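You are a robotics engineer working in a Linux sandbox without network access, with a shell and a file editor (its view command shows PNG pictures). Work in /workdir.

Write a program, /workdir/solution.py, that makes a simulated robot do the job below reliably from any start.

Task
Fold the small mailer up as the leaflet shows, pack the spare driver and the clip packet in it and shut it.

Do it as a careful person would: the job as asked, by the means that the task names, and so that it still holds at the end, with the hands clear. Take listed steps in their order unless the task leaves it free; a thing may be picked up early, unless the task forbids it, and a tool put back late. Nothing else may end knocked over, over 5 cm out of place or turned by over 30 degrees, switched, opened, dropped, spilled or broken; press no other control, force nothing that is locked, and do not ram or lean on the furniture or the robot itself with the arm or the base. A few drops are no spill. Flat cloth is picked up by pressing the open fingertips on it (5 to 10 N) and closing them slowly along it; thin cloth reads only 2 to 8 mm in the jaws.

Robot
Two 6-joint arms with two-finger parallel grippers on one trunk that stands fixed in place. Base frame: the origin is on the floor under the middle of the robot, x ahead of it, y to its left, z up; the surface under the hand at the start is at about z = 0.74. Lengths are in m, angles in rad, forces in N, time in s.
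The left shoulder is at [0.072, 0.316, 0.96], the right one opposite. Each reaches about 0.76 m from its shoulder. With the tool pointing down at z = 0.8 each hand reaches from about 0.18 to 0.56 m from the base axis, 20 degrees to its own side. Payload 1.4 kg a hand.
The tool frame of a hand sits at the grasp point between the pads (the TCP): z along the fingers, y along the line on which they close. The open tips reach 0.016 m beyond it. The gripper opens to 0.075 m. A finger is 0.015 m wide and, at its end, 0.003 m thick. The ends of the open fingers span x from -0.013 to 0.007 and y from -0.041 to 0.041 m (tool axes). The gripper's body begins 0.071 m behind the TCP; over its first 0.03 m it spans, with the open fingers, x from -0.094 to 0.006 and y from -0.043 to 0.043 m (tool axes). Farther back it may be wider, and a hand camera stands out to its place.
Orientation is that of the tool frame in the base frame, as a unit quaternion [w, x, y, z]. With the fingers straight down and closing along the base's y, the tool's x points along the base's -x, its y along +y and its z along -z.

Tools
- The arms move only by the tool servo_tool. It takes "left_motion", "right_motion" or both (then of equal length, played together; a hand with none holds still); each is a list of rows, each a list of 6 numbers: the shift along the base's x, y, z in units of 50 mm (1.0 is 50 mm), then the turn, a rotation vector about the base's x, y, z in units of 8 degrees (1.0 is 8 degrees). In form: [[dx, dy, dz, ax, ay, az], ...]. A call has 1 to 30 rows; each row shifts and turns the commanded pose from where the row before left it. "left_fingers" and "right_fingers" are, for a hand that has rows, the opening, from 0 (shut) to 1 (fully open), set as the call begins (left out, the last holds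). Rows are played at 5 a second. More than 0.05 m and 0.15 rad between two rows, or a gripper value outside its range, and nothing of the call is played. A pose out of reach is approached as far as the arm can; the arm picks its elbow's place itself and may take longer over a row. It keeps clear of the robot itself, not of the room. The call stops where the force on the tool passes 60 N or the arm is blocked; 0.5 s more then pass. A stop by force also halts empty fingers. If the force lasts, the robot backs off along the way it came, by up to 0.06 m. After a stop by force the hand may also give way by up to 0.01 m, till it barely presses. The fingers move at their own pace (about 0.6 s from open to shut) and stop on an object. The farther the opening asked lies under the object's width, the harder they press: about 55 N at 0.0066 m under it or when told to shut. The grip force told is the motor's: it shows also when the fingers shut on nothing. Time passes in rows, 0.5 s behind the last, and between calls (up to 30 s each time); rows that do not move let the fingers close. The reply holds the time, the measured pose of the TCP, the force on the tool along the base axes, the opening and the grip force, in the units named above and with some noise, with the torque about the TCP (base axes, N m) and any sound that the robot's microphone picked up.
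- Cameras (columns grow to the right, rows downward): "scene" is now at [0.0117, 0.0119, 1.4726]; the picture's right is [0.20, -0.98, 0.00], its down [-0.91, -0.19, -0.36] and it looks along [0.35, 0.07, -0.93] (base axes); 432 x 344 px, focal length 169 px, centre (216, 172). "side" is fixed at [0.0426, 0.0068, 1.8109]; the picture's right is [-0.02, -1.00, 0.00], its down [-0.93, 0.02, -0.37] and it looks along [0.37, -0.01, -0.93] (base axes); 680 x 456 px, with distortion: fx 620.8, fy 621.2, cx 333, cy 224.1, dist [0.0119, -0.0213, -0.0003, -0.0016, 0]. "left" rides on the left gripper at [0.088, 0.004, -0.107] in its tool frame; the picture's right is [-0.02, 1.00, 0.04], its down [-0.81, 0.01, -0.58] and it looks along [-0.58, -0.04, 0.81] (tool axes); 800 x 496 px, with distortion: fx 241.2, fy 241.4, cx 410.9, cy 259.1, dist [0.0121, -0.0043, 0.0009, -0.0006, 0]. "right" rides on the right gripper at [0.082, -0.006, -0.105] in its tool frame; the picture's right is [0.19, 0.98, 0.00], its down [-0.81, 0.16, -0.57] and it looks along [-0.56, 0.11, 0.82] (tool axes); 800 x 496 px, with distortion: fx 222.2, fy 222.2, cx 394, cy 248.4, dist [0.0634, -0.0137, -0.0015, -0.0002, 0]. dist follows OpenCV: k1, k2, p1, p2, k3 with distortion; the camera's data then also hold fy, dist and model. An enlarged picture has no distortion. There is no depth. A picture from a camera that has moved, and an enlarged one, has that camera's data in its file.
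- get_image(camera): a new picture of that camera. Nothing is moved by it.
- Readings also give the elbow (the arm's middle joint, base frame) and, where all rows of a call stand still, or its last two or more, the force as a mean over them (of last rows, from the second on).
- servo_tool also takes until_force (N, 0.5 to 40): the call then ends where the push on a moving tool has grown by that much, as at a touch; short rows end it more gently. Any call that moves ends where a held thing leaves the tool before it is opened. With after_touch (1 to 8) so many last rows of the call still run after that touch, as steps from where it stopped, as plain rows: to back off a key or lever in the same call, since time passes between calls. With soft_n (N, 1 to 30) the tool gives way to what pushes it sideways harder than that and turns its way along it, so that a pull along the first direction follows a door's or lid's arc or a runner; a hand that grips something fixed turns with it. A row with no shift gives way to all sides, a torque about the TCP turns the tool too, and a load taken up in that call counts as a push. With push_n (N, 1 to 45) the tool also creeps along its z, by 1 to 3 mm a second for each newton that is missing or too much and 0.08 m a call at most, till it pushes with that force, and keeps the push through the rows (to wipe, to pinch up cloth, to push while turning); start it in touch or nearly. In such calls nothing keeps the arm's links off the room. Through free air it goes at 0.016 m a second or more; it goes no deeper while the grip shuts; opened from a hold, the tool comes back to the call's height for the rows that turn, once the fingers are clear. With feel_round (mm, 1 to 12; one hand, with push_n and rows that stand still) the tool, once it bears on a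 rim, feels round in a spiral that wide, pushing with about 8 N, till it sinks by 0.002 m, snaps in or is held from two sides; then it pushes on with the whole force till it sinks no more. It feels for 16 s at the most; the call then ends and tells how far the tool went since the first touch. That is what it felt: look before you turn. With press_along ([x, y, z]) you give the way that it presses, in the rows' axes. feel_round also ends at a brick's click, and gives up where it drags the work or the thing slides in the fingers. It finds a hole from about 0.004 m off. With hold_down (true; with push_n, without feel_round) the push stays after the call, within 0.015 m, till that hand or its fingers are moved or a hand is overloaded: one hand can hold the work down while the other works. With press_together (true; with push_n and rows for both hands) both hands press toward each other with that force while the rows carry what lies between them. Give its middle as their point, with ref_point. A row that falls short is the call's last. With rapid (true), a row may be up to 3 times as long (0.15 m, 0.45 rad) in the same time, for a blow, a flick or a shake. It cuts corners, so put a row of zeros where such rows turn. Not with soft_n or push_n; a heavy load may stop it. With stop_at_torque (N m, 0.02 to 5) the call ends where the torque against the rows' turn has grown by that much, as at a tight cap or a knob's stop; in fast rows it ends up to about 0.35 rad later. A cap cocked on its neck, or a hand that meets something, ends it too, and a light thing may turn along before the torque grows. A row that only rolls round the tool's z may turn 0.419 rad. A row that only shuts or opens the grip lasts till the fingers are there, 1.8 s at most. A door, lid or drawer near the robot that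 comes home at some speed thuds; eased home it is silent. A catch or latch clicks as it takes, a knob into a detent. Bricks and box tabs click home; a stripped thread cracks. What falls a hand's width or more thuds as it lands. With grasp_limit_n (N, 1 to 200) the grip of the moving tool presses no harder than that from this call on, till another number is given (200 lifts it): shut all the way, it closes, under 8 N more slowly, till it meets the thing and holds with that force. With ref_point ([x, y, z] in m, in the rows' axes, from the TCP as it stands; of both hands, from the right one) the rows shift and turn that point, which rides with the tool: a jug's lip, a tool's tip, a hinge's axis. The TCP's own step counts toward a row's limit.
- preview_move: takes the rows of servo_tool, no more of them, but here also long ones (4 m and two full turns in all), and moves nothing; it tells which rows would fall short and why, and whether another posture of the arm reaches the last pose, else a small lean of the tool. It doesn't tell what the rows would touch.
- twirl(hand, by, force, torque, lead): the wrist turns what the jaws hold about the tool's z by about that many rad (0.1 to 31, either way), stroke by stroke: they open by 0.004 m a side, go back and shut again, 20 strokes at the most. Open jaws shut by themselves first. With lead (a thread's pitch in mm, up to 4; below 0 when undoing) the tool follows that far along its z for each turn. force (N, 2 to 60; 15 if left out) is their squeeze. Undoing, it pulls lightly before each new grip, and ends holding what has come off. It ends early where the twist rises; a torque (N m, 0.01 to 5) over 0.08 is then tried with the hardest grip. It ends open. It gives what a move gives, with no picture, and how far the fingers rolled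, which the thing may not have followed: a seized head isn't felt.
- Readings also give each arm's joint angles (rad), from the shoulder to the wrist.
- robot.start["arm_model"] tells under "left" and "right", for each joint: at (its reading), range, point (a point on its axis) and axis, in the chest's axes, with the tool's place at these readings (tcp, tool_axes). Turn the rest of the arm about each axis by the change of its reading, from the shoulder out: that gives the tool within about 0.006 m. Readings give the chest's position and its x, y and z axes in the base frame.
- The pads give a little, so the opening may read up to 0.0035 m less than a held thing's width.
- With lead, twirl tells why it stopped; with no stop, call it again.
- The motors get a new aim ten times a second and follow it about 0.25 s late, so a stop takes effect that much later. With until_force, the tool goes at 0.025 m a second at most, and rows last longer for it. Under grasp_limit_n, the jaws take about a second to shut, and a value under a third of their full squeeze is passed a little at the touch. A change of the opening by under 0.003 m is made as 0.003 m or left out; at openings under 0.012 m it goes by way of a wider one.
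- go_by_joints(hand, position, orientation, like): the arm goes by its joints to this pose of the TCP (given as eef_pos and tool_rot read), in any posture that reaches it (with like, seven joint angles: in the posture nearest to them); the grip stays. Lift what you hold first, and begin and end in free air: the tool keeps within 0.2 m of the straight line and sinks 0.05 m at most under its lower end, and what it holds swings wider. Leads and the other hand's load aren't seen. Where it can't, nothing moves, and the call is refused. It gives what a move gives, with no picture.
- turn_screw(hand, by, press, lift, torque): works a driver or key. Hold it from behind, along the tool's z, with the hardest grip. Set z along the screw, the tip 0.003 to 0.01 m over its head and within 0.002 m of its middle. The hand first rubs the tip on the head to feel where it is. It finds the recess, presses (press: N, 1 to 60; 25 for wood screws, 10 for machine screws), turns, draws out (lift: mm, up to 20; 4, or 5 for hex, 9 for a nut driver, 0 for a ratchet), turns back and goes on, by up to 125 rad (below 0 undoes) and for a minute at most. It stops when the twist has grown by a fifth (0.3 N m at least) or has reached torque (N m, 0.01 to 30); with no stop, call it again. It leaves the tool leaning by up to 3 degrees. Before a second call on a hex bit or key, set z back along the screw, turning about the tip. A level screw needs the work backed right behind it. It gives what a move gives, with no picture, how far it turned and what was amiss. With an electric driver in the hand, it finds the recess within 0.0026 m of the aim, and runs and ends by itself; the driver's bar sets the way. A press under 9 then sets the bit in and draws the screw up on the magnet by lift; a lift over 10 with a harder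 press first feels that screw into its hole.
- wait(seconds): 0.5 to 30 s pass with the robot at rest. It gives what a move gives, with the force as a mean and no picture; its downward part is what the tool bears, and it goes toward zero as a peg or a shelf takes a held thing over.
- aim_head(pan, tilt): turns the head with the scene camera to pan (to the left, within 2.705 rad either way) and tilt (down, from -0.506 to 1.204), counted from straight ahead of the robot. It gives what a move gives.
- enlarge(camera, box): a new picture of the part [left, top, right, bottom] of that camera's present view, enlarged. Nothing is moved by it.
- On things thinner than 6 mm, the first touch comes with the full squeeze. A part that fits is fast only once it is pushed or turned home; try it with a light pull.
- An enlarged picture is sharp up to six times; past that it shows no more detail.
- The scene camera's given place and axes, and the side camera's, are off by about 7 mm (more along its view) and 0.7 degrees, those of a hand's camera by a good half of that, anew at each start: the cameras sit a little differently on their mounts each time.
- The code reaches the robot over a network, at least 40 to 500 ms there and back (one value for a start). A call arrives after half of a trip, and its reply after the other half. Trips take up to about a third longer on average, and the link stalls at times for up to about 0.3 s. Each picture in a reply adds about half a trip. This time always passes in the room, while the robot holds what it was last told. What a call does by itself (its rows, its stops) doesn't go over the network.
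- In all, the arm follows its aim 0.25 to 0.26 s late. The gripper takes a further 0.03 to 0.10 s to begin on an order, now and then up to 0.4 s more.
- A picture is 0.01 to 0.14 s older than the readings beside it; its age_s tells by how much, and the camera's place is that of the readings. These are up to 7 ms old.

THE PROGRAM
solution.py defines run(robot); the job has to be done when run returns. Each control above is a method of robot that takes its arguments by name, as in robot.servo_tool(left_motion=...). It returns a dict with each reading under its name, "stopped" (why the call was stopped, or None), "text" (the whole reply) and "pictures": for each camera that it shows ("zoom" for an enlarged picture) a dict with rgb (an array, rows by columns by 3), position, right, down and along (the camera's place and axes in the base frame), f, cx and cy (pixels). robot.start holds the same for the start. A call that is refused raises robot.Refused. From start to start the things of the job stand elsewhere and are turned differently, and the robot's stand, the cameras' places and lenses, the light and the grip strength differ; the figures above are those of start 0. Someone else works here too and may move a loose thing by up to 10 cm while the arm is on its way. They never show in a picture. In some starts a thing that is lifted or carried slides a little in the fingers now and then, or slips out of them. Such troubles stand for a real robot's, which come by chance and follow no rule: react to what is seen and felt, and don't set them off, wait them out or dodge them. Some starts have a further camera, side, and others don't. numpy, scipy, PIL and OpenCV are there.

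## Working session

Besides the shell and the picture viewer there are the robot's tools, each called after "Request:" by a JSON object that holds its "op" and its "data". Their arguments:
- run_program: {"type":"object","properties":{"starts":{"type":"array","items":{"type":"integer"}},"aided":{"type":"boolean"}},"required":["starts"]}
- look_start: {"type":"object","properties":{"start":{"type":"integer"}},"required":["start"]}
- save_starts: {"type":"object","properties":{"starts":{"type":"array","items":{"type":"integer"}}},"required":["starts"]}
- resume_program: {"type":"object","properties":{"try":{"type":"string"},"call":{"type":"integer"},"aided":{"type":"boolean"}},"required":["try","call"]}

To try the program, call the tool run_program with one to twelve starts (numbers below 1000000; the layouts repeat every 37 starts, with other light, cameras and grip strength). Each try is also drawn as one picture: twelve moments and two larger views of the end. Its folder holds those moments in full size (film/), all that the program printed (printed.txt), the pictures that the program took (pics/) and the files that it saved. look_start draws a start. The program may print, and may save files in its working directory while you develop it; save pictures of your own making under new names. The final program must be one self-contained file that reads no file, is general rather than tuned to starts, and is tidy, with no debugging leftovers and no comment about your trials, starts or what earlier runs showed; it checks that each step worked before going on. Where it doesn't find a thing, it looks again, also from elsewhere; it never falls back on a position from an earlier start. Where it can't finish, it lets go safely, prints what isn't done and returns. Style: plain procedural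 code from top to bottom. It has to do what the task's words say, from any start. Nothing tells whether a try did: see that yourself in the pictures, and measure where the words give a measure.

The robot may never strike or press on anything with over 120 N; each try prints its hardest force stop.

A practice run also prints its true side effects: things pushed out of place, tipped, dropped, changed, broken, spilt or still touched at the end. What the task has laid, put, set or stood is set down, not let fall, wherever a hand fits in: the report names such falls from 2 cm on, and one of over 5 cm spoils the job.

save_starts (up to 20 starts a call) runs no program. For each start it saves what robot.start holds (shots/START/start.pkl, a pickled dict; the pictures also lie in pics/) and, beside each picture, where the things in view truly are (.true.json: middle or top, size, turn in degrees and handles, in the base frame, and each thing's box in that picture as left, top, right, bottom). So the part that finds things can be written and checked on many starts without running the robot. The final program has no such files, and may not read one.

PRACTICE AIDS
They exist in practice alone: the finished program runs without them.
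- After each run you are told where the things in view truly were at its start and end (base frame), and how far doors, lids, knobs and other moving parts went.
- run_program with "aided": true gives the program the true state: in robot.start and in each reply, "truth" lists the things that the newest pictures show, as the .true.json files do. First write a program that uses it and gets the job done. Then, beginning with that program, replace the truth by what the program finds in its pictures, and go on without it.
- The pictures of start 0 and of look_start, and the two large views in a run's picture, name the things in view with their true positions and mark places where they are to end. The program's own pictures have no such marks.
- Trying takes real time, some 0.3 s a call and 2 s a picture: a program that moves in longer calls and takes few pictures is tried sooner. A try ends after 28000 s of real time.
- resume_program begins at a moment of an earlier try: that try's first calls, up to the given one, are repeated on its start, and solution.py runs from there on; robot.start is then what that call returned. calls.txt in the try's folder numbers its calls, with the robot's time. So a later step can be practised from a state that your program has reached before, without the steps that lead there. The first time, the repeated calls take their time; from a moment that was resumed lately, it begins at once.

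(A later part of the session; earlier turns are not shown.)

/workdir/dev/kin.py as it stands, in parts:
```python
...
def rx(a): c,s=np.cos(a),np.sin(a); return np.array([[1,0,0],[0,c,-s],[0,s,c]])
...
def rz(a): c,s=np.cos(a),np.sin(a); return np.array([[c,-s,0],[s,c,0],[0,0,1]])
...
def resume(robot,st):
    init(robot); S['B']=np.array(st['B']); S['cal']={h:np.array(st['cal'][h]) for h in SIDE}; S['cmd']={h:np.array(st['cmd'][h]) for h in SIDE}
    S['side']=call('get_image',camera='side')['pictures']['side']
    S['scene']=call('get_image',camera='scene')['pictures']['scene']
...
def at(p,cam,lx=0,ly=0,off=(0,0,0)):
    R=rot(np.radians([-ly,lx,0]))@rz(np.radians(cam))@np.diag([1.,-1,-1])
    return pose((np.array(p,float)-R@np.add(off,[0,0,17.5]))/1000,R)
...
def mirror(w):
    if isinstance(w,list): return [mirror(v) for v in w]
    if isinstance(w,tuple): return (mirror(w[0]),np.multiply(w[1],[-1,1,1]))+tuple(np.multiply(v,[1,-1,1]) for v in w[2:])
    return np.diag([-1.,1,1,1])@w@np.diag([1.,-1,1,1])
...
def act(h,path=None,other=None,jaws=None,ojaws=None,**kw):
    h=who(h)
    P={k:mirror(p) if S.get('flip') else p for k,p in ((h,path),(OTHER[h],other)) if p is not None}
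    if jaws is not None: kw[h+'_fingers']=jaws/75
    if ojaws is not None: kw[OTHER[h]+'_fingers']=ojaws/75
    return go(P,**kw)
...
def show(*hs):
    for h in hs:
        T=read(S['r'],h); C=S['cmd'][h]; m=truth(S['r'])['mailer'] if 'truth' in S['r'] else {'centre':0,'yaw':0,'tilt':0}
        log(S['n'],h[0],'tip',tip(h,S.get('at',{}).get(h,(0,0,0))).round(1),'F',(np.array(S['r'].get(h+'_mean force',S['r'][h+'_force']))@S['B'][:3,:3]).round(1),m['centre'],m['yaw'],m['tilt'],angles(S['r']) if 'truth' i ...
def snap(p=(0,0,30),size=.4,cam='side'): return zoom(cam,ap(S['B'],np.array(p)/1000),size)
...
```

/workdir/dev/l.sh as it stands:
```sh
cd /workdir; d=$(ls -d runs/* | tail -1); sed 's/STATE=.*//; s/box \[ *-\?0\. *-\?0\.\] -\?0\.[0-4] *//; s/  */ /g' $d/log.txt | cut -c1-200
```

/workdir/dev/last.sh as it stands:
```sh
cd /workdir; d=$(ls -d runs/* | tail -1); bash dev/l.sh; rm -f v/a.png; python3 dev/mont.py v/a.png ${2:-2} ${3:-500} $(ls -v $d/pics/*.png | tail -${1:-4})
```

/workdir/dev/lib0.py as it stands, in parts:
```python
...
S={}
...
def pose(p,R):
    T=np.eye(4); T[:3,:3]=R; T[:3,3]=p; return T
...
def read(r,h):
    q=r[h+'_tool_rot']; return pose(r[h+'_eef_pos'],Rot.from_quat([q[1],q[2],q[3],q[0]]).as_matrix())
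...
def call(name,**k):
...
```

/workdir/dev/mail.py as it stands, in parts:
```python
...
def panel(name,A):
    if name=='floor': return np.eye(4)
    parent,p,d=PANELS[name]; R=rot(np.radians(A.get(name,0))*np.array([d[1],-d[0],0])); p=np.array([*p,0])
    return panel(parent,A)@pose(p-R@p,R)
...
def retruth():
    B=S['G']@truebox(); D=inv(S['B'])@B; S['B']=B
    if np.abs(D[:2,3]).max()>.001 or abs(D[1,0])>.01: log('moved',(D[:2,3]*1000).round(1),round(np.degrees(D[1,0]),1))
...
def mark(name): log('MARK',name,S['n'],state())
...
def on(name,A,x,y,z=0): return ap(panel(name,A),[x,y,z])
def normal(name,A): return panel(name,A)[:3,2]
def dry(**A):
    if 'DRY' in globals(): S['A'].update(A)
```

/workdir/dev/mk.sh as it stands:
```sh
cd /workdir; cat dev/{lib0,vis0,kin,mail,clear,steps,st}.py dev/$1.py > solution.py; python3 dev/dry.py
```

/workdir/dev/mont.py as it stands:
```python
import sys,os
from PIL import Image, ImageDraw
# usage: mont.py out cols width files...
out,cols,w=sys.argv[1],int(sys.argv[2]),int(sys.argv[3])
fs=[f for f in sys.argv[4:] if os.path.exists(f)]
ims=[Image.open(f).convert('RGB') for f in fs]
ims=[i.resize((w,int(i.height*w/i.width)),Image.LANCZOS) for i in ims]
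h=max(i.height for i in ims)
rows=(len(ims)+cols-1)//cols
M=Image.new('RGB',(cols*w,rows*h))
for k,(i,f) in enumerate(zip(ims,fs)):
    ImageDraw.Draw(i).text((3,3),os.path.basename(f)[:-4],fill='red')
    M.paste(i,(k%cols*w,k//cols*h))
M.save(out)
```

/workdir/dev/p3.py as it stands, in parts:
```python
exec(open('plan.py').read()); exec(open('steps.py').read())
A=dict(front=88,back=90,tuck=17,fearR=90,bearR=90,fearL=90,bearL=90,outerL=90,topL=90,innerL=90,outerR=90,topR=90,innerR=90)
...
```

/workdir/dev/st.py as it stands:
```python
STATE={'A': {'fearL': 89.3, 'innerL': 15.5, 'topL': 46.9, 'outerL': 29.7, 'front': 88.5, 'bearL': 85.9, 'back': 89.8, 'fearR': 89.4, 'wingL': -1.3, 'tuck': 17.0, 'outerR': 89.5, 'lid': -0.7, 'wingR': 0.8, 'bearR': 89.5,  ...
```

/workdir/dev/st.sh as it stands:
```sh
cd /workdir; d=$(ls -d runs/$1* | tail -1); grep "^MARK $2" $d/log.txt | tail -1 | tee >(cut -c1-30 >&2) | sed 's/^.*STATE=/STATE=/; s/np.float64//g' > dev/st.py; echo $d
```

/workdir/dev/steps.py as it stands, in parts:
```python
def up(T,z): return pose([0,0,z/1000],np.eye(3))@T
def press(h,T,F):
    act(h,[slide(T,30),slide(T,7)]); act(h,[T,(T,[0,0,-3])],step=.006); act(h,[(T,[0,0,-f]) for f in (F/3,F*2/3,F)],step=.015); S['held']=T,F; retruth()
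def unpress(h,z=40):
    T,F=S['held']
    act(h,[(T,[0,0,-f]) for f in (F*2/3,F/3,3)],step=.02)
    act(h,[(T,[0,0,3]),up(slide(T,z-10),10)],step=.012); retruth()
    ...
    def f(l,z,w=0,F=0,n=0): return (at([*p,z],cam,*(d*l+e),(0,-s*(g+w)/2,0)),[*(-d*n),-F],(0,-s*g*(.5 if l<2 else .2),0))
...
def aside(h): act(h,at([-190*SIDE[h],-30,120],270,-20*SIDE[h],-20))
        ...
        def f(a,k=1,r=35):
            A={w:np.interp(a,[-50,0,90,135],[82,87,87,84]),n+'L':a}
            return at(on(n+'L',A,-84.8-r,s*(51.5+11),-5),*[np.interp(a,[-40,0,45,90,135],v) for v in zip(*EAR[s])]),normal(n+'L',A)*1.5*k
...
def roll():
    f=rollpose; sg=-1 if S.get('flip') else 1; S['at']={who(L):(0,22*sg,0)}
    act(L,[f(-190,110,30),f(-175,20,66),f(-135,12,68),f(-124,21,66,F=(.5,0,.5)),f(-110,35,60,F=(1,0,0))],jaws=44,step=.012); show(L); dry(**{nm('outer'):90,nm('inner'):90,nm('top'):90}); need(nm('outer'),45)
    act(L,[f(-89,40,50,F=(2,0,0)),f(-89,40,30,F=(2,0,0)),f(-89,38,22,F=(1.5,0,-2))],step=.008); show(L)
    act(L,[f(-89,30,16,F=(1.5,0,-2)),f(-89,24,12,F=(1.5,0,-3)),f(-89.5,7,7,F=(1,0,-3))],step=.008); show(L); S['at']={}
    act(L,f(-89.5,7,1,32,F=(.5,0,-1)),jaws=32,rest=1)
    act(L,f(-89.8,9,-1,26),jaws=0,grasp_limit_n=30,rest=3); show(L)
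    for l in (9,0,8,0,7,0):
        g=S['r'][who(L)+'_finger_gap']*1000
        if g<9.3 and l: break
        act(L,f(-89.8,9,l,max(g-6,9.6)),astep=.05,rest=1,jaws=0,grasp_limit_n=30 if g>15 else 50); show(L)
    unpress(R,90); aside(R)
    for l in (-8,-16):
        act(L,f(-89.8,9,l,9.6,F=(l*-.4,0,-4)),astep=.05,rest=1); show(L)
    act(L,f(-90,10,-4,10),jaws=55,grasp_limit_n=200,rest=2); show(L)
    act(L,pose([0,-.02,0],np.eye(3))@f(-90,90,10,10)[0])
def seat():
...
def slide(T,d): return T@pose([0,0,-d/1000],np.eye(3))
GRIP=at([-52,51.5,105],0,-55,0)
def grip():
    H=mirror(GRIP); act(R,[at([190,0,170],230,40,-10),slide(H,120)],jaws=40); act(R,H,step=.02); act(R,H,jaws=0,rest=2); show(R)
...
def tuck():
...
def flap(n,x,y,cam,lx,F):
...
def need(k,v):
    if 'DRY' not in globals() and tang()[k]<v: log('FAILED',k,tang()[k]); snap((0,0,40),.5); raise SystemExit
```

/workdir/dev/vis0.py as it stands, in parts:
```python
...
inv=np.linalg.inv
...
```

Request:
{"op": "resume_program", "data": {"try": "060_start14", "call": 285, "aided": true}}

```text
start 14: the program ran to its end; ended at 608 s after 23 calls; force stops 0; side effects: none; picture: runs/063_start14/film.png
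truly, at the start (base frame, m): small mailer middle [0.47, -0.174, 0.742], turned 15.0 degrees; spare driver middle [0.607, 0.267, 0.75], turned -141.0 degrees; small mailer inside top [0.469, -0.17, 0.743], turned 15.0 degrees; clip packet middle [0.373, -0.358, 0.748], turned -50.0 degrees; small mailer left outer wall middle [0.357, -0.204, 0.742], turned to -0.0 degrees (shut 90.0, open 0.0); small mailer left wall top middle [0.325, -0.212, 0.742], turned to -0.0 degrees (shut 90.0, open 0.0); small mailer left front ear middle [0.387, -0.278, 0.742], turned to -0.0 degrees (shut 90.0, open 0.0); small mailer left inner wall middle [0.295, -0.22, 0.742], turned to -0.0 degrees (shut 90.0, open 0.0); small mailer left back ear middle [0.346, -0.125, 0.742], turned to 0.0 degrees (shut 90.0, open 0.0); small mailer front wall middle [0.491, -0.252, 0.742], turned to 0.0 degrees (shut 90.0, open 0.0); small mailer back wall middle [0.45, -0.096, 0.742], turned to -0.0 degrees (shut 90.0, open 0.0); small mailer left lid wing middle [0.335, -0.044, 0.742], turned to 0.0 degrees (shut 90.0, open 0.0); small mailer lid middle [0.43, -0.02, 0.742], turned to -0.0 degrees (shut 90.0, open 0.0); small mailer right front ear middle [0.594, -0.223, 0.742], turned to -0.0 degrees (shut 90.0, open 0.0); small mailer right outer wall middle [0.584, -0.144, 0.742], turned to -0.0 degrees (shut 90.0, open 0.0); small mailer right back ear middle [0.554, -0.07, 0.742], turned to 0.0 degrees (shut 90.0, open 0.0)
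truly, at the end (base frame, m): small mailer middle [0.426, -0.029, 0.742], turned -97.0 degrees; spare driver middle [0.607, 0.267, 0.75], turned -141.0 degrees; small mailer inside top [0.43, -0.029, 0.743], turned -97.0 degrees; clip packet middle [0.373, -0.358, 0.748], turned -50.0 degrees; small mailer right lid wing middle [0.467, -0.133, 0.85], turned to 0.8 degrees (shut 90.0, open 0.0); small mailer right wall top middle [0.415, -0.113, 0.8], turned to 82.7 degrees (shut 90.0, open 0.0); small mailer left lid wing middle [0.492, 0.062, 0.85], turned to -1.3 degrees (shut 90.0, open 0.0); small mailer right outer wall middle [0.415, -0.116, 0.771], turned to 89.5 degrees (shut 90.0, open 0.0); small mailer right front ear middle [0.386, -0.109, 0.77], turned to 89.4 degrees (shut 90.0, open 0.0); small mailer left wall top middle [0.437, 0.056, 0.801], turned to 80.4 degrees (shut 90.0, open 0.0); small mailer right inner wall middle [0.416, -0.109, 0.773], turned to 96.6 degrees (shut 90.0, open 0.0); small mailer left front ear middle [0.408, 0.06, 0.77], turned to 89.4 degrees (shut 90.0, open 0.0); small mailer left outer wall middle [0.437, 0.059, 0.771], turned to 89.6 degrees (shut 90.0, open 0.0); small mailer left inner wall middle [0.436, 0.052, 0.773], turned to 98.8 degrees (shut 90.0, open 0.0); small mailer left back ear middle [0.466, 0.052, 0.77], turned to 89.4 degrees (shut 90.0, open 0.0); small mailer lid middle [0.479, -0.035, 0.85], turned to -0.4 degrees (shut 90.0, open 0.0)
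truly, parts that move: small mailer left outer wall turns from 90 (shut) to 0 (open) degrees: -0 at the start, -0 to 90.4 on the way, 89.6 at the end; small mailer left wall top turns from 90 (shut) to 0 (open) degrees: -0 at the start, -0 to 98.9 on the way, 80.4 at the end; small mailer left front ear turns from 90 (shut) to 0 (open) degrees: -0 at the start, -0 to 90 on the way, 89.4 at the end; small mailer left inner wall turns from 90 (shut) to 0 (open) degrees: -0 at the start, -0 to 109 on the way, 98.8 at the end; small mailer left back ear turns from 90 (shut) to 0 (open) degrees: 0 at the start, 0 to 90 on the way, 89.4 at the end; small mailer front wall turns from 90 (shut) to 0 (open) degrees: 0 at the start, 0 to 89 on the way, 89 at the end; small mailer back wall turns from 90 (shut) to 0 (open) degrees: -0 at the start, -0 to 89.8 on the way, 88.9 at the end; small mailer left lid wing turns from 90 (shut) to 0 (open) degrees: 0 at the start, -1.3 to 0 on the way, -1.3 at the end
```

```bash
cd /workdir; bash dev/l.sh | grep -v ARMS
```

```text
291 l [-110. -2. 37.4] F[-0.7 1. -2.6] g44.3 fearL=89.3 innerL=20.1 topL=56.0 outerL=68.3 front=88.6 bearL=87.7 back=89.8 fearR=89.4 wingL=-1.3 tuck=17.0 outerR=89.5 lid=-0.7 wingR=0.8 bearR=89.5 topR
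292 l [-88.7 -3.2 41.7] F[0.5 2.4 1.1] g44.3 fearL=90.0 innerL=27.3 topL=71.7 outerL=90.4 bearL=90.0
293 l [-88.8 -4.5 9.2] F[-1.1 -0.7 3. ] g44.3 innerL=42.8 topL=98.9
295 l [-77.5 -5.2 9.7] F[-2.6 -0.2 -1.1] g22.9 innerL=80.7 topL=83.5
296 l [-83.8 -4. 10.8] F[4. 3.9 2.8] g11.5 innerL=109.0 topL=69.2 outerL=89.8
297 l [-84.9 -5.6 9.9] F[-0.3 -0.8 -1.2] g8.4 topL=71.7 back=88.8
301 l [-61.2 -2.8 12.8] F[-4.9 0.4 4.4] g8.6 box [23. 1.] -0.8 1 innerL=106.8 topL=73.5
302 l [-29.4 3.7 18. ] F[-3.1 -1.9 4. ] g8.6 box [55. 5.] -2.1 3 
303 l [-82.6 -3.9 9.6] F[ 1.8 1.8 -1.2] g55.0 box [26. 3.] -5.1 innerL=102.7 topL=76.4 outerL=89.7
moved [25.5 2.5] -5.0
TEXT 306 heard: click
306 l [-85.9 -6.9 60.7] F[ 0.1 0.4 13.8] g0.0 innerL=98.8 topL=80.4
307 l [-85.9 -3.8 100.6] F[-0.8 -0.8 -1.3] g0.0 
MARK seat 308 
```

```bash
cd /workdir/dev; python3 - <<'E'
s=open('steps.py').read()
s=s.replace('''    unpress(R,90); aside(R)
    for l in (-8,-16):
        act(L,f(-89.8,9,l,9.6,F=(l*-.4,0,-4)),astep=.05,rest=1); show(L)
    act(L,f(-90,10,-4,10),jaws=55,grasp_limit_n=200,rest=2); show(L)
''','''    act(L,f(-89.8,9,-2,9.6,F=(2,0,-10)),rest=1); show(L)
    act(L,f(-90,10,6,10),jaws=55,grasp_limit_n=200,rest=2); show(L)
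''')
open('steps.py','w').write(s)
E
cat > f16.py <<'E'
def run(robot):
    resume(robot,STATE); S['flip']=False; retruth()
    grip(); STATE['B']=S['B']=S['G']@pose([.42,0,S['tz']],rz(-np.pi/2)); act(R,mirror(GRIP),rest=2); show(R); mark('grip')
    tuck(); mark('tuck')
    act(L,at([-190,40,170],330,-55,0),jaws=75)
    P=flap('wingL',-107,156.5,0,-55,3.5); snap((0,40,100),.5); mark('wing')
    act(R,mirror(GRIP),jaws=40,rest=1); act(R,slide(mirror(GRIP),130)); show(L); S['flip']=True
    P=flap('wingL',-107,156.5,0,-55,3.5); snap((0,40,100),.5); mark('wings')
    Q=pose([0,-.028,0],np.eye(3))@P
    act(L,Q,mirror(Q),jaws=75,ojaws=75,step=.01,rest=1); show(L); act(L,slide(Q,90),mirror(slide(Q,90)),step=.012); show(L);  snap((0,40,100),.5); mark('free')
E
cd ..; bash dev/st.sh 063 seat; bash dev/mk.sh f16 | grep -v "'f:wing"
```

```text
runs/063_start14
HIT 311 right {'b:wingR': (1, 0)}
HIT 315 left {'f:tuck': (-1, 0)}
HIT 316 left {'f:tuck': (-1, 2)}
HIT 317 left {'f:tuck': (-1, 2)}
HIT 321 right {'f:tuck': (-1, 2), 'b:wingR': (1, 2)}
HIT 324 left {'f:tuck': (-1, 3)}
HIT 341 right {'b:wingR': (1, 0)}
calls 359MARK seat 308 STATE={'A': {'fe
```

Request:
{"op": "resume_program", "data": {"try": "063_start14", "call": 308, "aided": true}}

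```text
start 14: the program ran to its end; ended at 691 s after 51 calls; force stops 0; side effects: none; picture: runs/064_start14/film.png
truly, at the start (base frame, m): small mailer middle [0.47, -0.174, 0.742], turned 15.0 degrees; spare driver middle [0.607, 0.267, 0.75], turned -141.0 degrees; small mailer inside top [0.469, -0.17, 0.743], turned 15.0 degrees; clip packet middle [0.373, -0.358, 0.748], turned -50.0 degrees; small mailer left outer wall middle [0.357, -0.204, 0.742], turned to -0.0 degrees (shut 90.0, open 0.0); small mailer left wall top middle [0.325, -0.212, 0.742], turned to -0.0 degrees (shut 90.0, open 0.0); small mailer left front ear middle [0.387, -0.278, 0.742], turned to -0.0 degrees (shut 90.0, open 0.0); small mailer left inner wall middle [0.295, -0.22, 0.742], turned to -0.0 degrees (shut 90.0, open 0.0); small mailer left back ear middle [0.346, -0.125, 0.742], turned to 0.0 degrees (shut 90.0, open 0.0); small mailer front wall middle [0.491, -0.252, 0.742], turned to 0.0 degrees (shut 90.0, open 0.0); small mailer back wall middle [0.45, -0.096, 0.742], turned to -0.0 degrees (shut 90.0, open 0.0); small mailer left lid wing middle [0.335, -0.044, 0.742], turned to 0.0 degrees (shut 90.0, open 0.0); small mailer lid middle [0.43, -0.02, 0.742], turned to -0.0 degrees (shut 90.0, open 0.0); small mailer right front ear middle [0.594, -0.223, 0.742], turned to -0.0 degrees (shut 90.0, open 0.0); small mailer right outer wall middle [0.584, -0.144, 0.742], turned to -0.0 degrees (shut 90.0, open 0.0); small mailer right back ear middle [0.554, -0.07, 0.742], turned to 0.0 degrees (shut 90.0, open 0.0)
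truly, at the end (base frame, m): small mailer middle [0.425, 0.004, 0.742], turned -90.0 degrees; spare driver middle [0.607, 0.267, 0.75], turned -141.0 degrees; small mailer inside top [0.429, 0.004, 0.743], turned -90.0 degrees; clip packet middle [0.373, -0.358, 0.748], turned -50.0 degrees; small mailer left lid wing middle [0.455, 0.076, 0.85], turned to 103.5 degrees (shut 90.0, open 0.0); small mailer right lid wing middle [0.456, -0.068, 0.85], turned to 102.5 degrees (shut 90.0, open 0.0); small mailer left wall top middle [0.424, 0.089, 0.801], turned to 80.5 degrees (shut 90.0, open 0.0); small mailer right wall top middle [0.426, -0.081, 0.8], turned to 82.7 degrees (shut 90.0, open 0.0); small mailer tuck flap middle [0.45, 0.004, 0.898], turned to 92.4 degrees (shut 90.0, open 0.0); small mailer left outer wall middle [0.424, 0.093, 0.771], turned to 89.6 degrees (shut 90.0, open 0.0); small mailer left inner wall middle [0.424, 0.086, 0.773], turned to 98.7 degrees (shut 90.0, open 0.0); small mailer left back ear middle [0.453, 0.089, 0.769], turned to 89.5 degrees (shut 90.0, open 0.0); small mailer lid middle [0.476, 0.005, 0.85], turned to 0.6 degrees (shut 90.0, open 0.0); small mailer right outer wall middle [0.426, -0.084, 0.771], turned to 89.6 degrees (shut 90.0, open 0.0); small mailer right inner wall middle [0.426, -0.077, 0.773], turned to 96.5 degrees (shut 90.0, open 0.0); small mailer left front ear middle [0.395, 0.089, 0.77], turned to 89.4 degrees (shut 90.0, open 0.0)
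truly, parts that move: small mailer left outer wall turns from 90 (shut) to 0 (open) degrees: -0 at the start, -0 to 90.4 on the way, 89.6 at the end; small mailer left wall top turns from 90 (shut) to 0 (open) degrees: -0 at the start, -0 to 98.9 on the way, 80.5 at the end; small mailer left front ear turns from 90 (shut) to 0 (open) degrees: -0 at the start, -0 to 90 on the way, 89.4 at the end; small mailer left inner wall turns from 90 (shut) to 0 (open) degrees: -0 at the start, -0 to 109 on the way, 98.7 at the end; small mailer left back ear turns from 90 (shut) to 0 (open) degrees: 0 at the start, 0 to 90 on the way, 89.5 at the end; small mailer front wall turns from 90 (shut) to 0 (open) degrees: 0 at the start, 0 to 89.4 on the way, 89.4 at the end; small mailer back wall turns from 90 (shut) to 0 (open) degrees: -0 at the start, -0 to 90.1 on the way, 90.1 at the end; small mailer left lid wing turns from 90 (shut) to 0 (open) degrees: 0 at the start, -1.3 to 172 on the way, 103.5 at the end
```

```bash
cd /workdir; bash dev/last.sh 3 3 420 | grep -v ARMS | cut -c1-140
```

```text
312 r [ 51.7 56. 111.9] F[ 0.2 -0.1 0.5] g2.1 box [0. 4.] 0.3 fearL=89.4 innerL=98.8 topL=80.4 outerL=89.6 front=89.1 bearL=89.4 back=89.0 f
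313 r [ 53.2 56.7 112.4] F[-0. -2.2 1.1] g2.1 box [1. 5.] -0.4 
MARK grip 313 
316 l [-22.4 36.8 185.6] F[-1.3 3.4 0.6] g0.0 r [ 54.5 59.4 113.1] F[ 1.5 0.3 -3.1] g2.1 box [1. 7.] 0.3 tuck=45.5
317 l [-23.5 30.5 182.2] F[0.5 5.6 3.3] g0.0 r [ 52.7 56.6 111.4] F[ 0.3 -4.5 -2.7] g2.1 box [-0. 4.] 0.7 tuck=51.9
318 l [-23.6 22.5 162.2] F[-0.4 1.5 4.1] g0.0 r [ 51.8 55.3 111.6] F[ 0.2 -2. -4.9] g2.1 box [-0. 3.] 0.8 tuck=86.6
319 l [-24.4 25.7 146.1] F[0.1 0.1 3.4] g0.0 r [ 50.7 54.7 112.5] F[ 0.5 1.3 -2.4] g2.1 box [-0. 3.] 0.7 tuck=116.0
320 l [-25.3 35.3 134.6] F[ 0. -1.6 4.1] g0.0 r [ 50.6 55.7 112.7] F[ 0.2 3.8 -2.8] g2.1 box [-1. 3.] 0.0 1 tuck=141.1
321 l [-20.2 47.3 133. ] F[-3. -7.8 2.5] g0.0 r [ 52.5 57.5 113.2] F[-0.7 4.8 -0.3] g2.1 box [1. 5.] -0.8 1 tuck=157.2
322 l [-18.8 47.8 134.6] F[-0.2 -5.3 2.4] g0.0 r [ 52.5 57.6 113.1] F[-0.1 4.2 -0. ] g2.1 box [1. 5.] -1.0 1 
324 l [-19.9 22. 180.6] F[ 0.9 -0.9 -0.2] g0.0 r [ 53.2 57.1 112.5] F[0.6 1.7 0.4] g2.1 box [1. 6.] -0.4 tuck=92.5 lid=0.1
MARK tuck 325 
329 l [-105.3 77. 103.5] F[-1. 4.7 -0.3] g74.8 r [ 51. 58.4 112.6] F[ 0.9 -1.2 -0.3] g2.1 box [-2. 5.] 0.5 wingL=39.4 wingR=0.8
330 l [-94.8 65.3 103.7] F[-2.6 3.9 -0.1] g74.8 r [ 49.2 55.9 112.7] F[ 1.4 -1.9 -0.7] g2.1 box [-3. 3.] 0.8 wingL=63.9
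331 l [-79.4 60.1 106.3] F[-2.6 0.7 0.3] g75.0 r [ 48.4 55.1 112.3] F[ 1.8 -4.1 1.5] g2.1 box [-3. 2.] 0.4 wingL=93.2
332 l [-65.6 64.6 107.8] F[-2.4 -1.2 0. ] g75.0 r [ 48.1 52.9 112.5] F[2.8 2.1 1.1] g2.1 box [-3. 0.] 0.6 wingL=124.5
333 l [-54.4 77.6 109.2] F[-1.2 1.8 -1.5] g75.0 r [ 47.5 50.2 113.4] F[-0. 3.5 -0.2] g2.1 box [-4. -3.] 0.6 wingL=165.7
337 l [-50.7 54.7 106.8] F[-1.1 -0.3 -0.5] g15.8 r [ 49.4 52.4 112.9] F[1.3 2.7 0.8] g2.1 box [-2. 1.] -0.3 wingL=172.0 wingR=-1.1
338 l [-50. 49.2 106.6] F[-2.7 1.7 0.2] g5.7 r [ 50.9 53.4 112.5] F[1.4 1.9 0. ] g2.1 box [-1. 1.] 0.7 wingR=-0.4
339 l [-50. 49.1 106.6] F[-1.8 0.9 0.1] g5.7 box [-0. 1.] 0.7 
MARK wing 340 
342 l [-50. 49.1 106.6] F[-0.3 1.6 -0.1] g5.7 box [0. 2.] 1.6 
345 r [102.7 80.4 108.8] F[ 2. 3.4 -0.5] g74.8 l [-50.7 52.5 107.8] F[-0.1 -7.1 1.2] g5.7 box [1. 4.] 1.3 wingR=38.2
346 r [ 92.4 68.4 109.4] F[ 1.7 3. -1.2] g75.0 l [-50.4 51.3 107.9] F[-1.5 -5.3 0. ] g5.7 box [1. 2.] 0.9 wingR=65.1
347 r [ 77.9 62.6 109.9] F[ 3.1 2.6 -1.8] g75.0 l [-49.6 50.1 107. ] F[-3.2 2.5 -0.9] g5.7 box [-0. 1.] 0.8 wingR=90.5
348 r [ 65.7 70.2 111.9] F[2.8 0.8 0.7] g75.0 l [-49.9 48. 106.7] F[-1.8 -3. 0.1] g5.7 box [ 0. -1.] 1.2 wingR=122.2
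349 r [ 55.2 80.8 112.3] F[ 2.1 -4. 0.1] g75.0 l [-50.2 46.4 106.5] F[-2.6 1.1 -0.2] g5.7 box [ 0. -2.] 2.2 wingR=159.5
353 r [ 51.7 61.6 111.5] F[ 1.1 1.4 -0.2] g15.3 l [-50.7 48.1 106.9] F[-2.4 1.5 -0.2] g5.7 box [3. 3.] 5.5 wingR=168.4
354 r [ 49.9 54.1 111.5] F[2.4 2.4 0.7] g5.3 l [-53.6 50.6 106.6] F[-1.6 -0.2 -0.6] g5.7 box [-3. 3.] 1.2 wingR=172.0
355 r [ 50. 53.6 111.5] F[2.3 1.3 1. ] g5.0 box [-4. 4.] 0.9 
MARK wings 356 
357 r [ 48.8 24.2 108.6] F[ 0.9 2.6 -0.3] g75.0 box [-4. 5.] 0.3 wingL=103.6 wingR=102.5
358 r [120.7 21.9 158.7] F[-0.5 -0.6 -1.2] g75.0 box [-4. 5.] 0.6 
MARK free 359 
```

View /workdir/v/a.png

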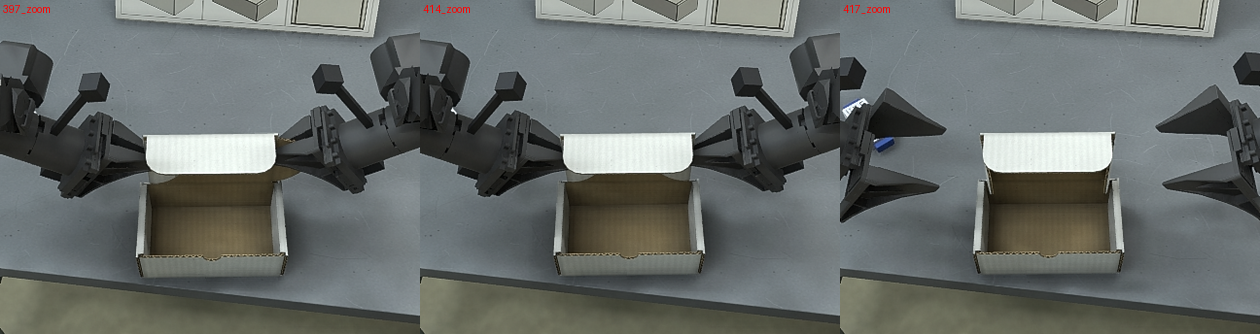

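```bash
cd /workdir/dev; cat >> steps.py <<'E'
def shut():
    T=at([-85,-35,61],200,-25,-20); act(L,slide(T,70),at([170,30,190],250,65,-20),jaws=0,ojaws=0); press(L,T,14)
    def f(a,F=2.5,z=-4):
        A={'back':90,'lid':a}; return at(on('lid',A,35,109.4+82,z),*[np.interp(a,[0,45,90],v) for v in zip((250,70,-20),(250,58,-10),(260,45,-10))]),normal('lid',A)*F
    act(R,slide(f(0,0,-14)[0],70)); act(R,f(0,0,-14),step=.02)
    for a in (25,50):
        dry(lid=a); act(R,[f(a-b,2.5 if a<30 else 2) for b in (16,8,0)],step=.012); show(R)
    call('wait',seconds=3); act(R,f(50,1.2)); unpress(L,50); show(R)
    def g(a,t,F=0):
        A={'back':90,'lid':a,'tuck':t}; return at(on('tuck',A,-25,209+28,-3),180,-20,-52),normal('tuck',A)*F
    act(L,[at([-110,-90,110],180,-25,-40),slide(g(50,90)[0],40)]); act(L,[g(50,85),g(50,118,1.5)],step=.01); show(L,R); snap((0,0,60),.5)
    for a in (60,70):
        dry(lid=a); act(L,[g(a-5,118,1.5),g(a,118,1.5)],[f(a-5,2),f(a,2)],step=.006); show(L,R)
    act(L,slide(g(70,95)[0],60),step=.015); show(L,R)
    dry(lid=90); act(R,[f(80),f(90),f(92,6),f(92,12)],step=.008,rest=2); show(R); call('wait',seconds=5); show(R)
    act(R,[f(90,4),f(88,0),up(f(88,0)[0],15)],step=.012); show(R); act(R,slide(up(f(88,0)[0],60),60),step=.012); show(R)
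    aside(L); aside(R); show(R)
E
cat > f18.py <<'E'
def run(robot):
    resume(robot,STATE); S['flip']=False; retruth()
    shut(); snap((0,0,60),.5); mark('shut')
E
cd ..; bash dev/st.sh 064 free; bash dev/mk.sh f18
```

```text
runs/064_start14
HIT 366 right {'f:wingR': (-1, 0), 'f:lid': (-1, 0)}
HIT 367 right {'f:lid': (-1, 2), 'f:tuck': (-1, 2)}
HIT 368 right {'f:lid': (0, 2)}
HIT 370 right {'f:lid': (0, 0)}
HIT 371 left {'f:tuck': (-1, 2)}
HIT 372 left {'f:tuck': (-1, 0)}
HIT 374 left {'f:tuck': (0, 1)}
HIT 376 left {'f:tuck': (-1, 1)}
HIT 377 left {'f:tuck': (-1, 1)}
calls 385MARK free 359 STATE={'A': {'fe
```

Request:
{"op": "resume_program", "data": {"try": "064_start14", "call": 359, "aided": true}}

```text
start 14: the program ran to its end; ended at 730 s after 20 calls; force stops 0; side effects: spares on the floor; picture: runs/065_start14/film.png
truly, at the start (base frame, m): small mailer middle [0.47, -0.174, 0.742], turned 15.0 degrees; spare driver middle [0.607, 0.267, 0.75], turned -141.0 degrees; small mailer inside top [0.469, -0.17, 0.743], turned 15.0 degrees; clip packet middle [0.373, -0.358, 0.748], turned -50.0 degrees; small mailer left outer wall middle [0.357, -0.204, 0.742], turned to -0.0 degrees (shut 90.0, open 0.0); small mailer left wall top middle [0.325, -0.212, 0.742], turned to -0.0 degrees (shut 90.0, open 0.0); small mailer left front ear middle [0.387, -0.278, 0.742], turned to -0.0 degrees (shut 90.0, open 0.0); small mailer left inner wall middle [0.295, -0.22, 0.742], turned to -0.0 degrees (shut 90.0, open 0.0); small mailer left back ear middle [0.346, -0.125, 0.742], turned to 0.0 degrees (shut 90.0, open 0.0); small mailer front wall middle [0.491, -0.252, 0.742], turned to 0.0 degrees (shut 90.0, open 0.0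); small mailer back wall middle [0.45, -0.096, 0.742], turned to -0.0 degrees (shut 90.0, open 0.0); small mailer left lid wing middle [0.335, -0.044, 0.742], turned to 0.0 degrees (shut 90.0, open 0.0); small mailer lid middle [0.43, -0.02, 0.742], turned to -0.0 degrees (shut 90.0, open 0.0); small mailer right front ear middle [0.594, -0.223, 0.742], turned to -0.0 degrees (shut 90.0, open 0.0); small mailer right outer wall middle [0.584, -0.144, 0.742], turned to -0.0 degrees (shut 90.0, open 0.0); small mailer right back ear middle [0.554, -0.07, 0.742], turned to 0.0 degrees (shut 90.0, open 0.0)
truly, at the end (base frame, m): small mailer middle [0.543, 0.034, 0.002], turned -178.0 degrees; spare driver middle [0.607, 0.267, 0.75], turned -141.0 degrees; small mailer inside top [0.543, 0.03, 0.003], turned -178.0 degrees; clip packet middle [0.373, -0.358, 0.748], turned -50.0 degrees
truly, parts that move: small mailer left outer wall turns from 90 (shut) to 0 (open) degrees: -0 at the start, -0 to 89.6 on the way, 89.6 at the end; small mailer left wall top turns from 90 (shut) to 0 (open) degrees: -0 at the start, -0 to 80.5 on the way, 80.5 at the end; small mailer left front ear turns from 90 (shut) to 0 (open) degrees: -0 at the start, -0 to -0 on the way, -0 at the end; small mailer left inner wall turns from 90 (shut) to 0 (open) degrees: -0 at the start, -0 to 98.8 on the way, 98.7 at the end; small mailer left back ear turns from 90 (shut) to 0 (open) degrees: 0 at the start, 0 to 89.5 on the way, 89.5 at the end; small mailer front wall turns from 90 (shut) to 0 (open) degrees: 0 at the start, 0 to 89.5 on the way, 89.5 at the end; small mailer back wall turns from 90 (shut) to 0 (open) degrees: -0 at the start, -0 to 91.3 on the way, 90.7 at the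 end; small mailer left lid wing turns from 90 (shut) to 0 (open) degrees: 0 at the start, -1.3 to 172 on the way, 103.3 at the end
```

```bash
cd /workdir; bash dev/last.sh 2 2 450 | grep -v ARMS | cut -c1-170
```

```text
moved [-4. 5.] 0.6
367 r [ 33.6 18.1 134.5] F[-0.4 4.8 -0.9] g0.0 box [ 9. -25.] -15.0 2 fearL=89.4 innerL=98.7 topL=80.5 outerL=89.6 front=89.5 bearL=89.5 back=91.3 fearR=89.4 wingL=103.4 
368 r [ 36.5 -9.4 108.4] F[ 1. 3.4 -0.5] g0.0 box [ 12. -55.] -30.7 2 lid=3.6
moved [ 12.8 -58.3] -31.8
372 r [ -8.2 54. 109.7] F[-0.4 1.4 -0.2] g0.0 lid=1.8
374 l [-25.1 -28.8 100.5] F[ 0. -0.6 2.8] g0.0 r [ -8.2 54. 109.7] F[-1.2 1.3 -1.1] g0.0 
376 l [-26.6 -31.2 90.6] F[ 0.7 -0.6 1.1] g0.0 r [ 44.2 -18.8 92. ] F[-1.6 2.1 -2.7] g0.0 box [ 3. -51.] -37.8 17 tuck=97.1 lid=-1.4
377 l [-27.3 -32.5 75.6] F[-0.5 -1.1 1.5] g0.0 r [ 46.1 -24.1 79.4] F[ 1.3 0.8 -0.7] g0.0 box [ 1. -52.] -41.2 21 tuck=107.5
TEXT 378 heard: thud, thud
378 l [-42.6 -96.9 101.2] F[-0.3 3.3 -2.8] g0.0 r [ 46.2 -24.3 79. ] F[1.5 0.6 0.8] g0.0 box [-131. 125.] -46.8 13 
BODY 379 right 3 -12
TEXT 379 right hand out of reach, approached as far as the arm can: row 9 (row 9: the arm would meet the robot's body; short by 0.008 m and 0.017 rad)
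```

View /workdir/v/a.png

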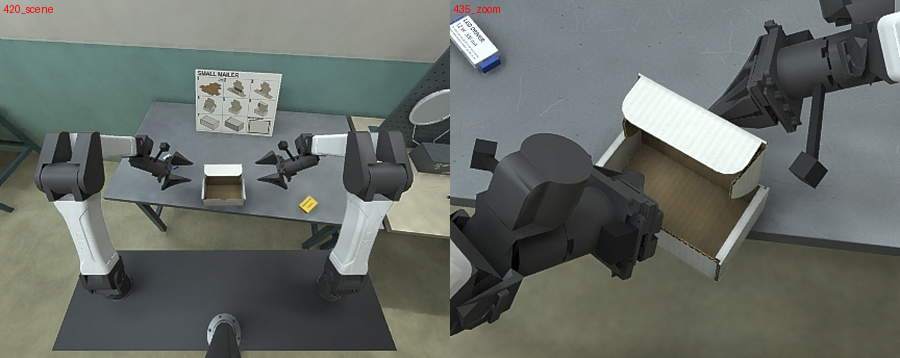

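```bash
cd /workdir/dev; python3 - <<'E'
s=open('steps.py').read()
s=s[:s.index('def shut():')]+'''def swing(T,a):
    M=panel('lid',{'back':90,'lid':a})@inv(panel('lid',{'back':90})); M[:3,3]/=1000; return M@T
def both(P,**k): return act(L,P,mirror(P),**k)
def bend():
    P=at([-47,50,105],0,-55,0)
    for a in (27,54):
        dry(lid=a); both([(swing(P,a-b),[0,0,-3]) for b in (18,9,0)],step=.012); show(L,R)
    call('wait',seconds=5); both([swing(P,a) for a in (45,35,24)],step=.012); dry(lid=24); show(L)
    Q=swing(pose([0,-.028,0],np.eye(3))@P,24)
    both(Q,jaws=75,ojaws=75,step=.01,rest=1); dry(wingL=103,wingR=103); show(L); both(slide(Q,90),step=.012); show(L)
def shut():
    def f(a,g,F=0,s=32,z=-1.5):
        A={'back':90,'lid':a}; return at(on('lid',A,0,209-s,z),180,20,np.interp(a,[25,60,90],[14,-18,-18]),(0,g/2,0)),[0,0,-F]
    act(L,at([-190,-30,120],270,-20,-20),at([120,0,200],180,30,0),ojaws=48); act(R,[up(f(27,48)[0],50)]); act(R,f(27,48,.5),step=.015); show(R)
    dry(lid=50); act(R,[f(a,48,1) for a in (35,42,50)],step=.01,rest=1); show(R)
    act(R,f(52,38,1.2),jaws=38,rest=1); show(R); snap((0,0,60),.5)
    dry(lid=68,tuck=110); act(R,[f(a,38,1.5) for a in (58,64,70)],step=.006,rest=1); show(R)
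    act(R,[f(70,g,1.5) for g in (57,75)],jaws=75); show(R)
    dry(lid=90,tuck=100); act(R,[f(80,75,2),f(90,75,3),f(91,75,8),f(91,75,14)],step=.008,rest=2); show(R); call('wait',seconds=5); show(R)
    act(R,[f(90,75,4),f(88,75,0),up(f(88,75)[0],15)],step=.012); show(R); act(R,up(f(88,75)[0],110),step=.012); show(R)
    aside(R); show(R)
'''
open('steps.py','w').write(s)
E
cat > f18.py <<'E'
def run(robot):
    resume(robot,STATE); S['flip']=False
    bend(); retruth(); mark('bend'); need('lid',15); shut(); snap((0,0,60),.5); mark('shut')
E
cd ..; bash dev/st.sh 064 wings; bash dev/mk.sh f18
```

```text
runs/064_start14
HIT 358 left {'f:lid': (-1, 2), 'f:wingL': (-1, 2)}
HIT 358 right {'f:lid': (-1, 2), 'f:wingR': (-1, 2)}
HIT 359 left {'f:lid': (-1, 2), 'f:wingL': (-1, 2)}
HIT 359 right {'f:lid': (-1, 2), 'f:wingR': (-1, 2)}
HIT 361 left {'f:lid': (-1, 0), 'f:wingL': (-1, 0)}
HIT 361 right {'f:lid': (-1, 0), 'f:wingR': (-1, 0)}
HIT 366 right {'f:tuck': (-1, 0)}
REACH 367 right 2 -0.07 [ 0.59  0.44  1.93  0.46 -0.17  2.12]
REACH 368 right 0 -0.07 [ 0.59  0.44  1.95  0.42 -0.15  2.12]
HIT 368 right {'f:tuck': (-1, 0)}
REACH 370 right 2 -0.12 [ 0.64  0.41  2.15  0.15 -0.06  2.17]
HIT 370 right {'f:lid': (-1, 0), 'f:tuck': (-1, 0)}
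REACH 371 right 1 -0.15 [ 0.68  0.39  2.21  0.11 -0.04  2.2 ]
REACH 372 right 1 -0.15 [ 0.69  0.45  2.26  0.03 -0.03  2.2 ]
REACH 374 right 1 -0.16 [ 0.69  0.43  2.24 -0.   -0.05  2.21]
REACH 375 right 0 -0.16 [ 0.68  0.16  2.06  0.45 -0.05  2.21]
calls 377MARK wings 356 STATE={'A': {'f
```

```bash
cd /workdir/dev; python3 - <<'E'
s=open('steps.py').read()
a=s.index('def shut():'); t=s[a:].replace("180,20,np.interp","180,-5,np.interp").replace("act(L,at([-190,-30,120],270,-20,-20),at([120,0,200],180,30,0),ojaws=48); ","XX").replace("(R","(L").replace("XX","aside(R); act(L,at([-120,0,200],200,-20,0),jaws=48); ")
open('steps.py','w').write(s[:a]+t)
E
cd ..; bash dev/mk.sh f18 | grep -v wing
```

```text
REACH 366 left 0 -0.32 [-0.69  1.17  0.24  1.85  0.2   0.92]
REACH 367 left 0 -0.24 [-0.69  1.26  0.24  1.77  0.2   0.92]
HIT 369 left {'f:tuck': (-1, 0)}
calls 378
```

```bash
cd /workdir/dev; python3 - <<'E'
s=open('steps.py').read()
s=s.replace('''    def f(a,g,F=0,s=32,z=-1.5):
        A={'back':90,'lid':a}; return at(on('lid',A,0,209-s,z),180,-5,np.interp(a,[25,60,90],[14,-18,-18]),(0,g/2,0)),[0,0,-F]''','''    def f(a,g,F=0,s=32,z=-1.5):
        A={'back':90,'lid':a}; return pose(on('lid',A,0,209-s,z)/1000,rx(np.radians(np.interp(a,[25,60],[2,24]))))@at([0,0,0],180,-15,0,(0,g/2,0)),[0,0,-F]''')
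s=s.replace("up(f(27,48)[0],50)","up(f(27,48)[0],40)").replace("at([-120,0,200],200,-20,0)","at([-120,-10,170],200,-30,-5)")
open('steps.py','w').write(s)
E
cd ..; bash dev/mk.sh f18 | grep -v wing
```

```text
HIT 367 left {'f:tuck': (-1, 0)}
HIT 369 left {'f:tuck': (-1, 0)}
HIT 371 left {'f:tuck': (-1, 0)}
calls 378
```

Request:
{"op": "resume_program", "data": {"try": "064_start14", "call": 356, "aided": true}}

```text
start 14: the program ran to its end; ended at 738 s after 22 calls; force stops 0; side effects: none; picture: runs/066_start14/film.png
truly, at the start (base frame, m): small mailer middle [0.47, -0.174, 0.742], turned 15.0 degrees; spare driver middle [0.607, 0.267, 0.75], turned -141.0 degrees; small mailer inside top [0.469, -0.17, 0.743], turned 15.0 degrees; clip packet middle [0.373, -0.358, 0.748], turned -50.0 degrees; small mailer left outer wall middle [0.357, -0.204, 0.742], turned to -0.0 degrees (shut 90.0, open 0.0); small mailer left wall top middle [0.325, -0.212, 0.742], turned to -0.0 degrees (shut 90.0, open 0.0); small mailer left front ear middle [0.387, -0.278, 0.742], turned to -0.0 degrees (shut 90.0, open 0.0); small mailer left inner wall middle [0.295, -0.22, 0.742], turned to -0.0 degrees (shut 90.0, open 0.0); small mailer left back ear middle [0.346, -0.125, 0.742], turned to 0.0 degrees (shut 90.0, open 0.0); small mailer front wall middle [0.491, -0.252, 0.742], turned to 0.0 degrees (shut 90.0, open 0.0); small mailer back wall middle [0.45, -0.096, 0.742], turned to -0.0 degrees (shut 90.0, open 0.0); small mailer left lid wing middle [0.335, -0.044, 0.742], turned to 0.0 degrees (shut 90.0, open 0.0); small mailer lid middle [0.43, -0.02, 0.742], turned to -0.0 degrees (shut 90.0, open 0.0); small mailer right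 front ear middle [0.594, -0.223, 0.742], turned to -0.0 degrees (shut 90.0, open 0.0); small mailer right outer wall middle [0.584, -0.144, 0.742], turned to -0.0 degrees (shut 90.0, open 0.0); small mailer right back ear middle [0.554, -0.07, 0.742], turned to 0.0 degrees (shut 90.0, open 0.0)
truly, at the end (base frame, m): small mailer middle [0.424, 0.004, 0.742], turned -90.0 degrees; spare driver middle [0.607, 0.267, 0.75], turned -141.0 degrees; small mailer inside top [0.428, 0.004, 0.743], turned -90.0 degrees; clip packet middle [0.373, -0.358, 0.748], turned -50.0 degrees; small mailer right wall top middle [0.424, -0.081, 0.8], turned to 82.7 degrees (shut 90.0, open 0.0); small mailer left wall top middle [0.423, 0.089, 0.801], turned to 80.5 degrees (shut 90.0, open 0.0); small mailer right lid wing middle [0.422, -0.068, 0.814], turned to 103.2 degrees (shut 90.0, open 0.0); small mailer left lid wing middle [0.421, 0.076, 0.814], turned to 103.3 degrees (shut 90.0, open 0.0); small mailer right outer wall middle [0.424, -0.084, 0.771], turned to 89.6 degrees (shut 90.0, open 0.0); small mailer left outer wall middle [0.423, 0.093, 0.771], turned to 89.6 degrees (shut 90.0, open 0.0); small mailer right inner wall middle [0.424, -0.077, 0.773], turned to 96.5 degrees (shut 90.0, open 0.0); small mailer left inner wall middle [0.423, 0.085, 0.773], turned to 98.7 degrees (shut 90.0, open 0.0); small mailer tuck flap middle [0.375, 0.004, 0.844], turned to 78.0 degrees (shut 90.0, open 0.0); small mailer lid middle [0.434, 0.004, 0.83], turned to 51.3 degrees (shut 90.0, open 0.0); small mailer front wall middle [0.373, 0.004, 0.771], turned to 91.1 degrees (shut 90.0, open 0.0); small mailer back wall middle [0.475, 0.004, 0.771], turned to 91.3 degrees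 (shut 90.0, open 0.0)
truly, parts that move: small mailer left outer wall turns from 90 (shut) to 0 (open) degrees: -0 at the start, -0 to 89.6 on the way, 89.6 at the end; small mailer left wall top turns from 90 (shut) to 0 (open) degrees: -0 at the start, -0 to 80.5 on the way, 80.5 at the end; small mailer left front ear turns from 90 (shut) to 0 (open) degrees: -0 at the start, -0 to -0 on the way, -0 at the end; small mailer left inner wall turns from 90 (shut) to 0 (open) degrees: -0 at the start, -0 to 98.8 on the way, 98.7 at the end; small mailer left back ear turns from 90 (shut) to 0 (open) degrees: 0 at the start, 0 to 89.5 on the way, 89.5 at the end; small mailer front wall turns from 90 (shut) to 0 (open) degrees: 0 at the start, 0 to 91.3 on the way, 91.1 at the end; small mailer back wall turns from 90 (shut) to 0 (open) degrees: -0 at the start, -0 to 91.3 on the way, 91.3 at the end; small mailer left lid wing turns from 90 (shut) to 0 (open) degrees: 0 at the start, -1.3 to 172 on the way, 103.3 at the end
```

```bash
cd /workdir; bash dev/last.sh 2 2 450 | grep -v ARMS | cut -c1-170
```

```text
358 l [-53.1 30. 100.6] F[-3.1 0.6 4. ] g5.7 r [ 50.4 30.3 105.3] F[2.1 0.8 3.3] g5.0 box [-4. 3.] 0.7 fearL=89.4 innerL=98.7 topL=80.5 outerL=89.6 front=89.4 bearL=89.5 
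359 l [-53.2 14. 85.5] F[-2.2 0.9 3.9] g5.7 r [50.6 11.6 88.5] F[ 4.8 -0.7 5. ] g5.0 box [-4. 3.] 0.7 lid=52.7
361 l [-53.2 31.4 100.9] F[-3.5 1.1 0. ] g5.7 box [-4. 5.] 0.7 lid=24.3
362 l [-49.6 5. 88. ] F[-0.9 1. -1.2] g75.0 box [-4. 8.] -0.3 wingL=103.5 wingR=103.5
363 l [-121.7 -17. 133.6] F[ 1.4 -1. 0. ] g75.0 box [-4. 8.] -0.3 
moved [-4.3 7.6] -0.3
MARK bend 363 
367 l [ -2. -2.8 121.1] F[-3.5 -5.4 0. ] g48.1 back=91.0 tuck=104.5 lid=29.9
368 l [ -2. -20.6 96.4] F[1. 1.1 0.9] g48.1 tuck=106.6 lid=46.0
369 l [ -1.8 -19.3 95.5] F[0.8 0. 3.1] g38.9 box [ 0. -2.] 0.3 tuck=115.8 lid=47.8
371 l [ -1.5 -26.1 82.3] F[ 0.3 -1.1 3.6] g38.4 box [ 0. -2.] 0.3 tuck=113.3 lid=60.1
372 l [ -0.5 -35.4 73.2] F[0.6 2.5 1.4] g75.0 box [ 0. -2.] 0.4 1 tuck=92.2 lid=57.1
373 l [ -0.5 -42.2 48.4] F[ 0.2 -0.4 12.4] g75.0 box [ 0. -2.] 0.6 front=91.0 tuck=65.0 lid=84.1
374 l [ -0.6 -42.3 47.8] F[ 0.5 0.3 11.6] g75.0 box [ 0. -2.] 0.5 tuck=63.7
375 l [ -1.4 -45.4 62.5] F[-1.1 0.2 -0.2] g75.0 box [ 0. -5.] 0.5 2 tuck=76.8 lid=69.7
376 l [ -3. -50.6 153.4] F[ 0.5 0.1 -1.3] g75.0 box [ 0. -4.] 0.6 tuck=78.0 lid=51.3
377 l [-192.1 -29.3 122.5] F[-0.1 0.2 0.1] g75.0 box [ 0. -4.] 0.6 
MARK shut 378 
```

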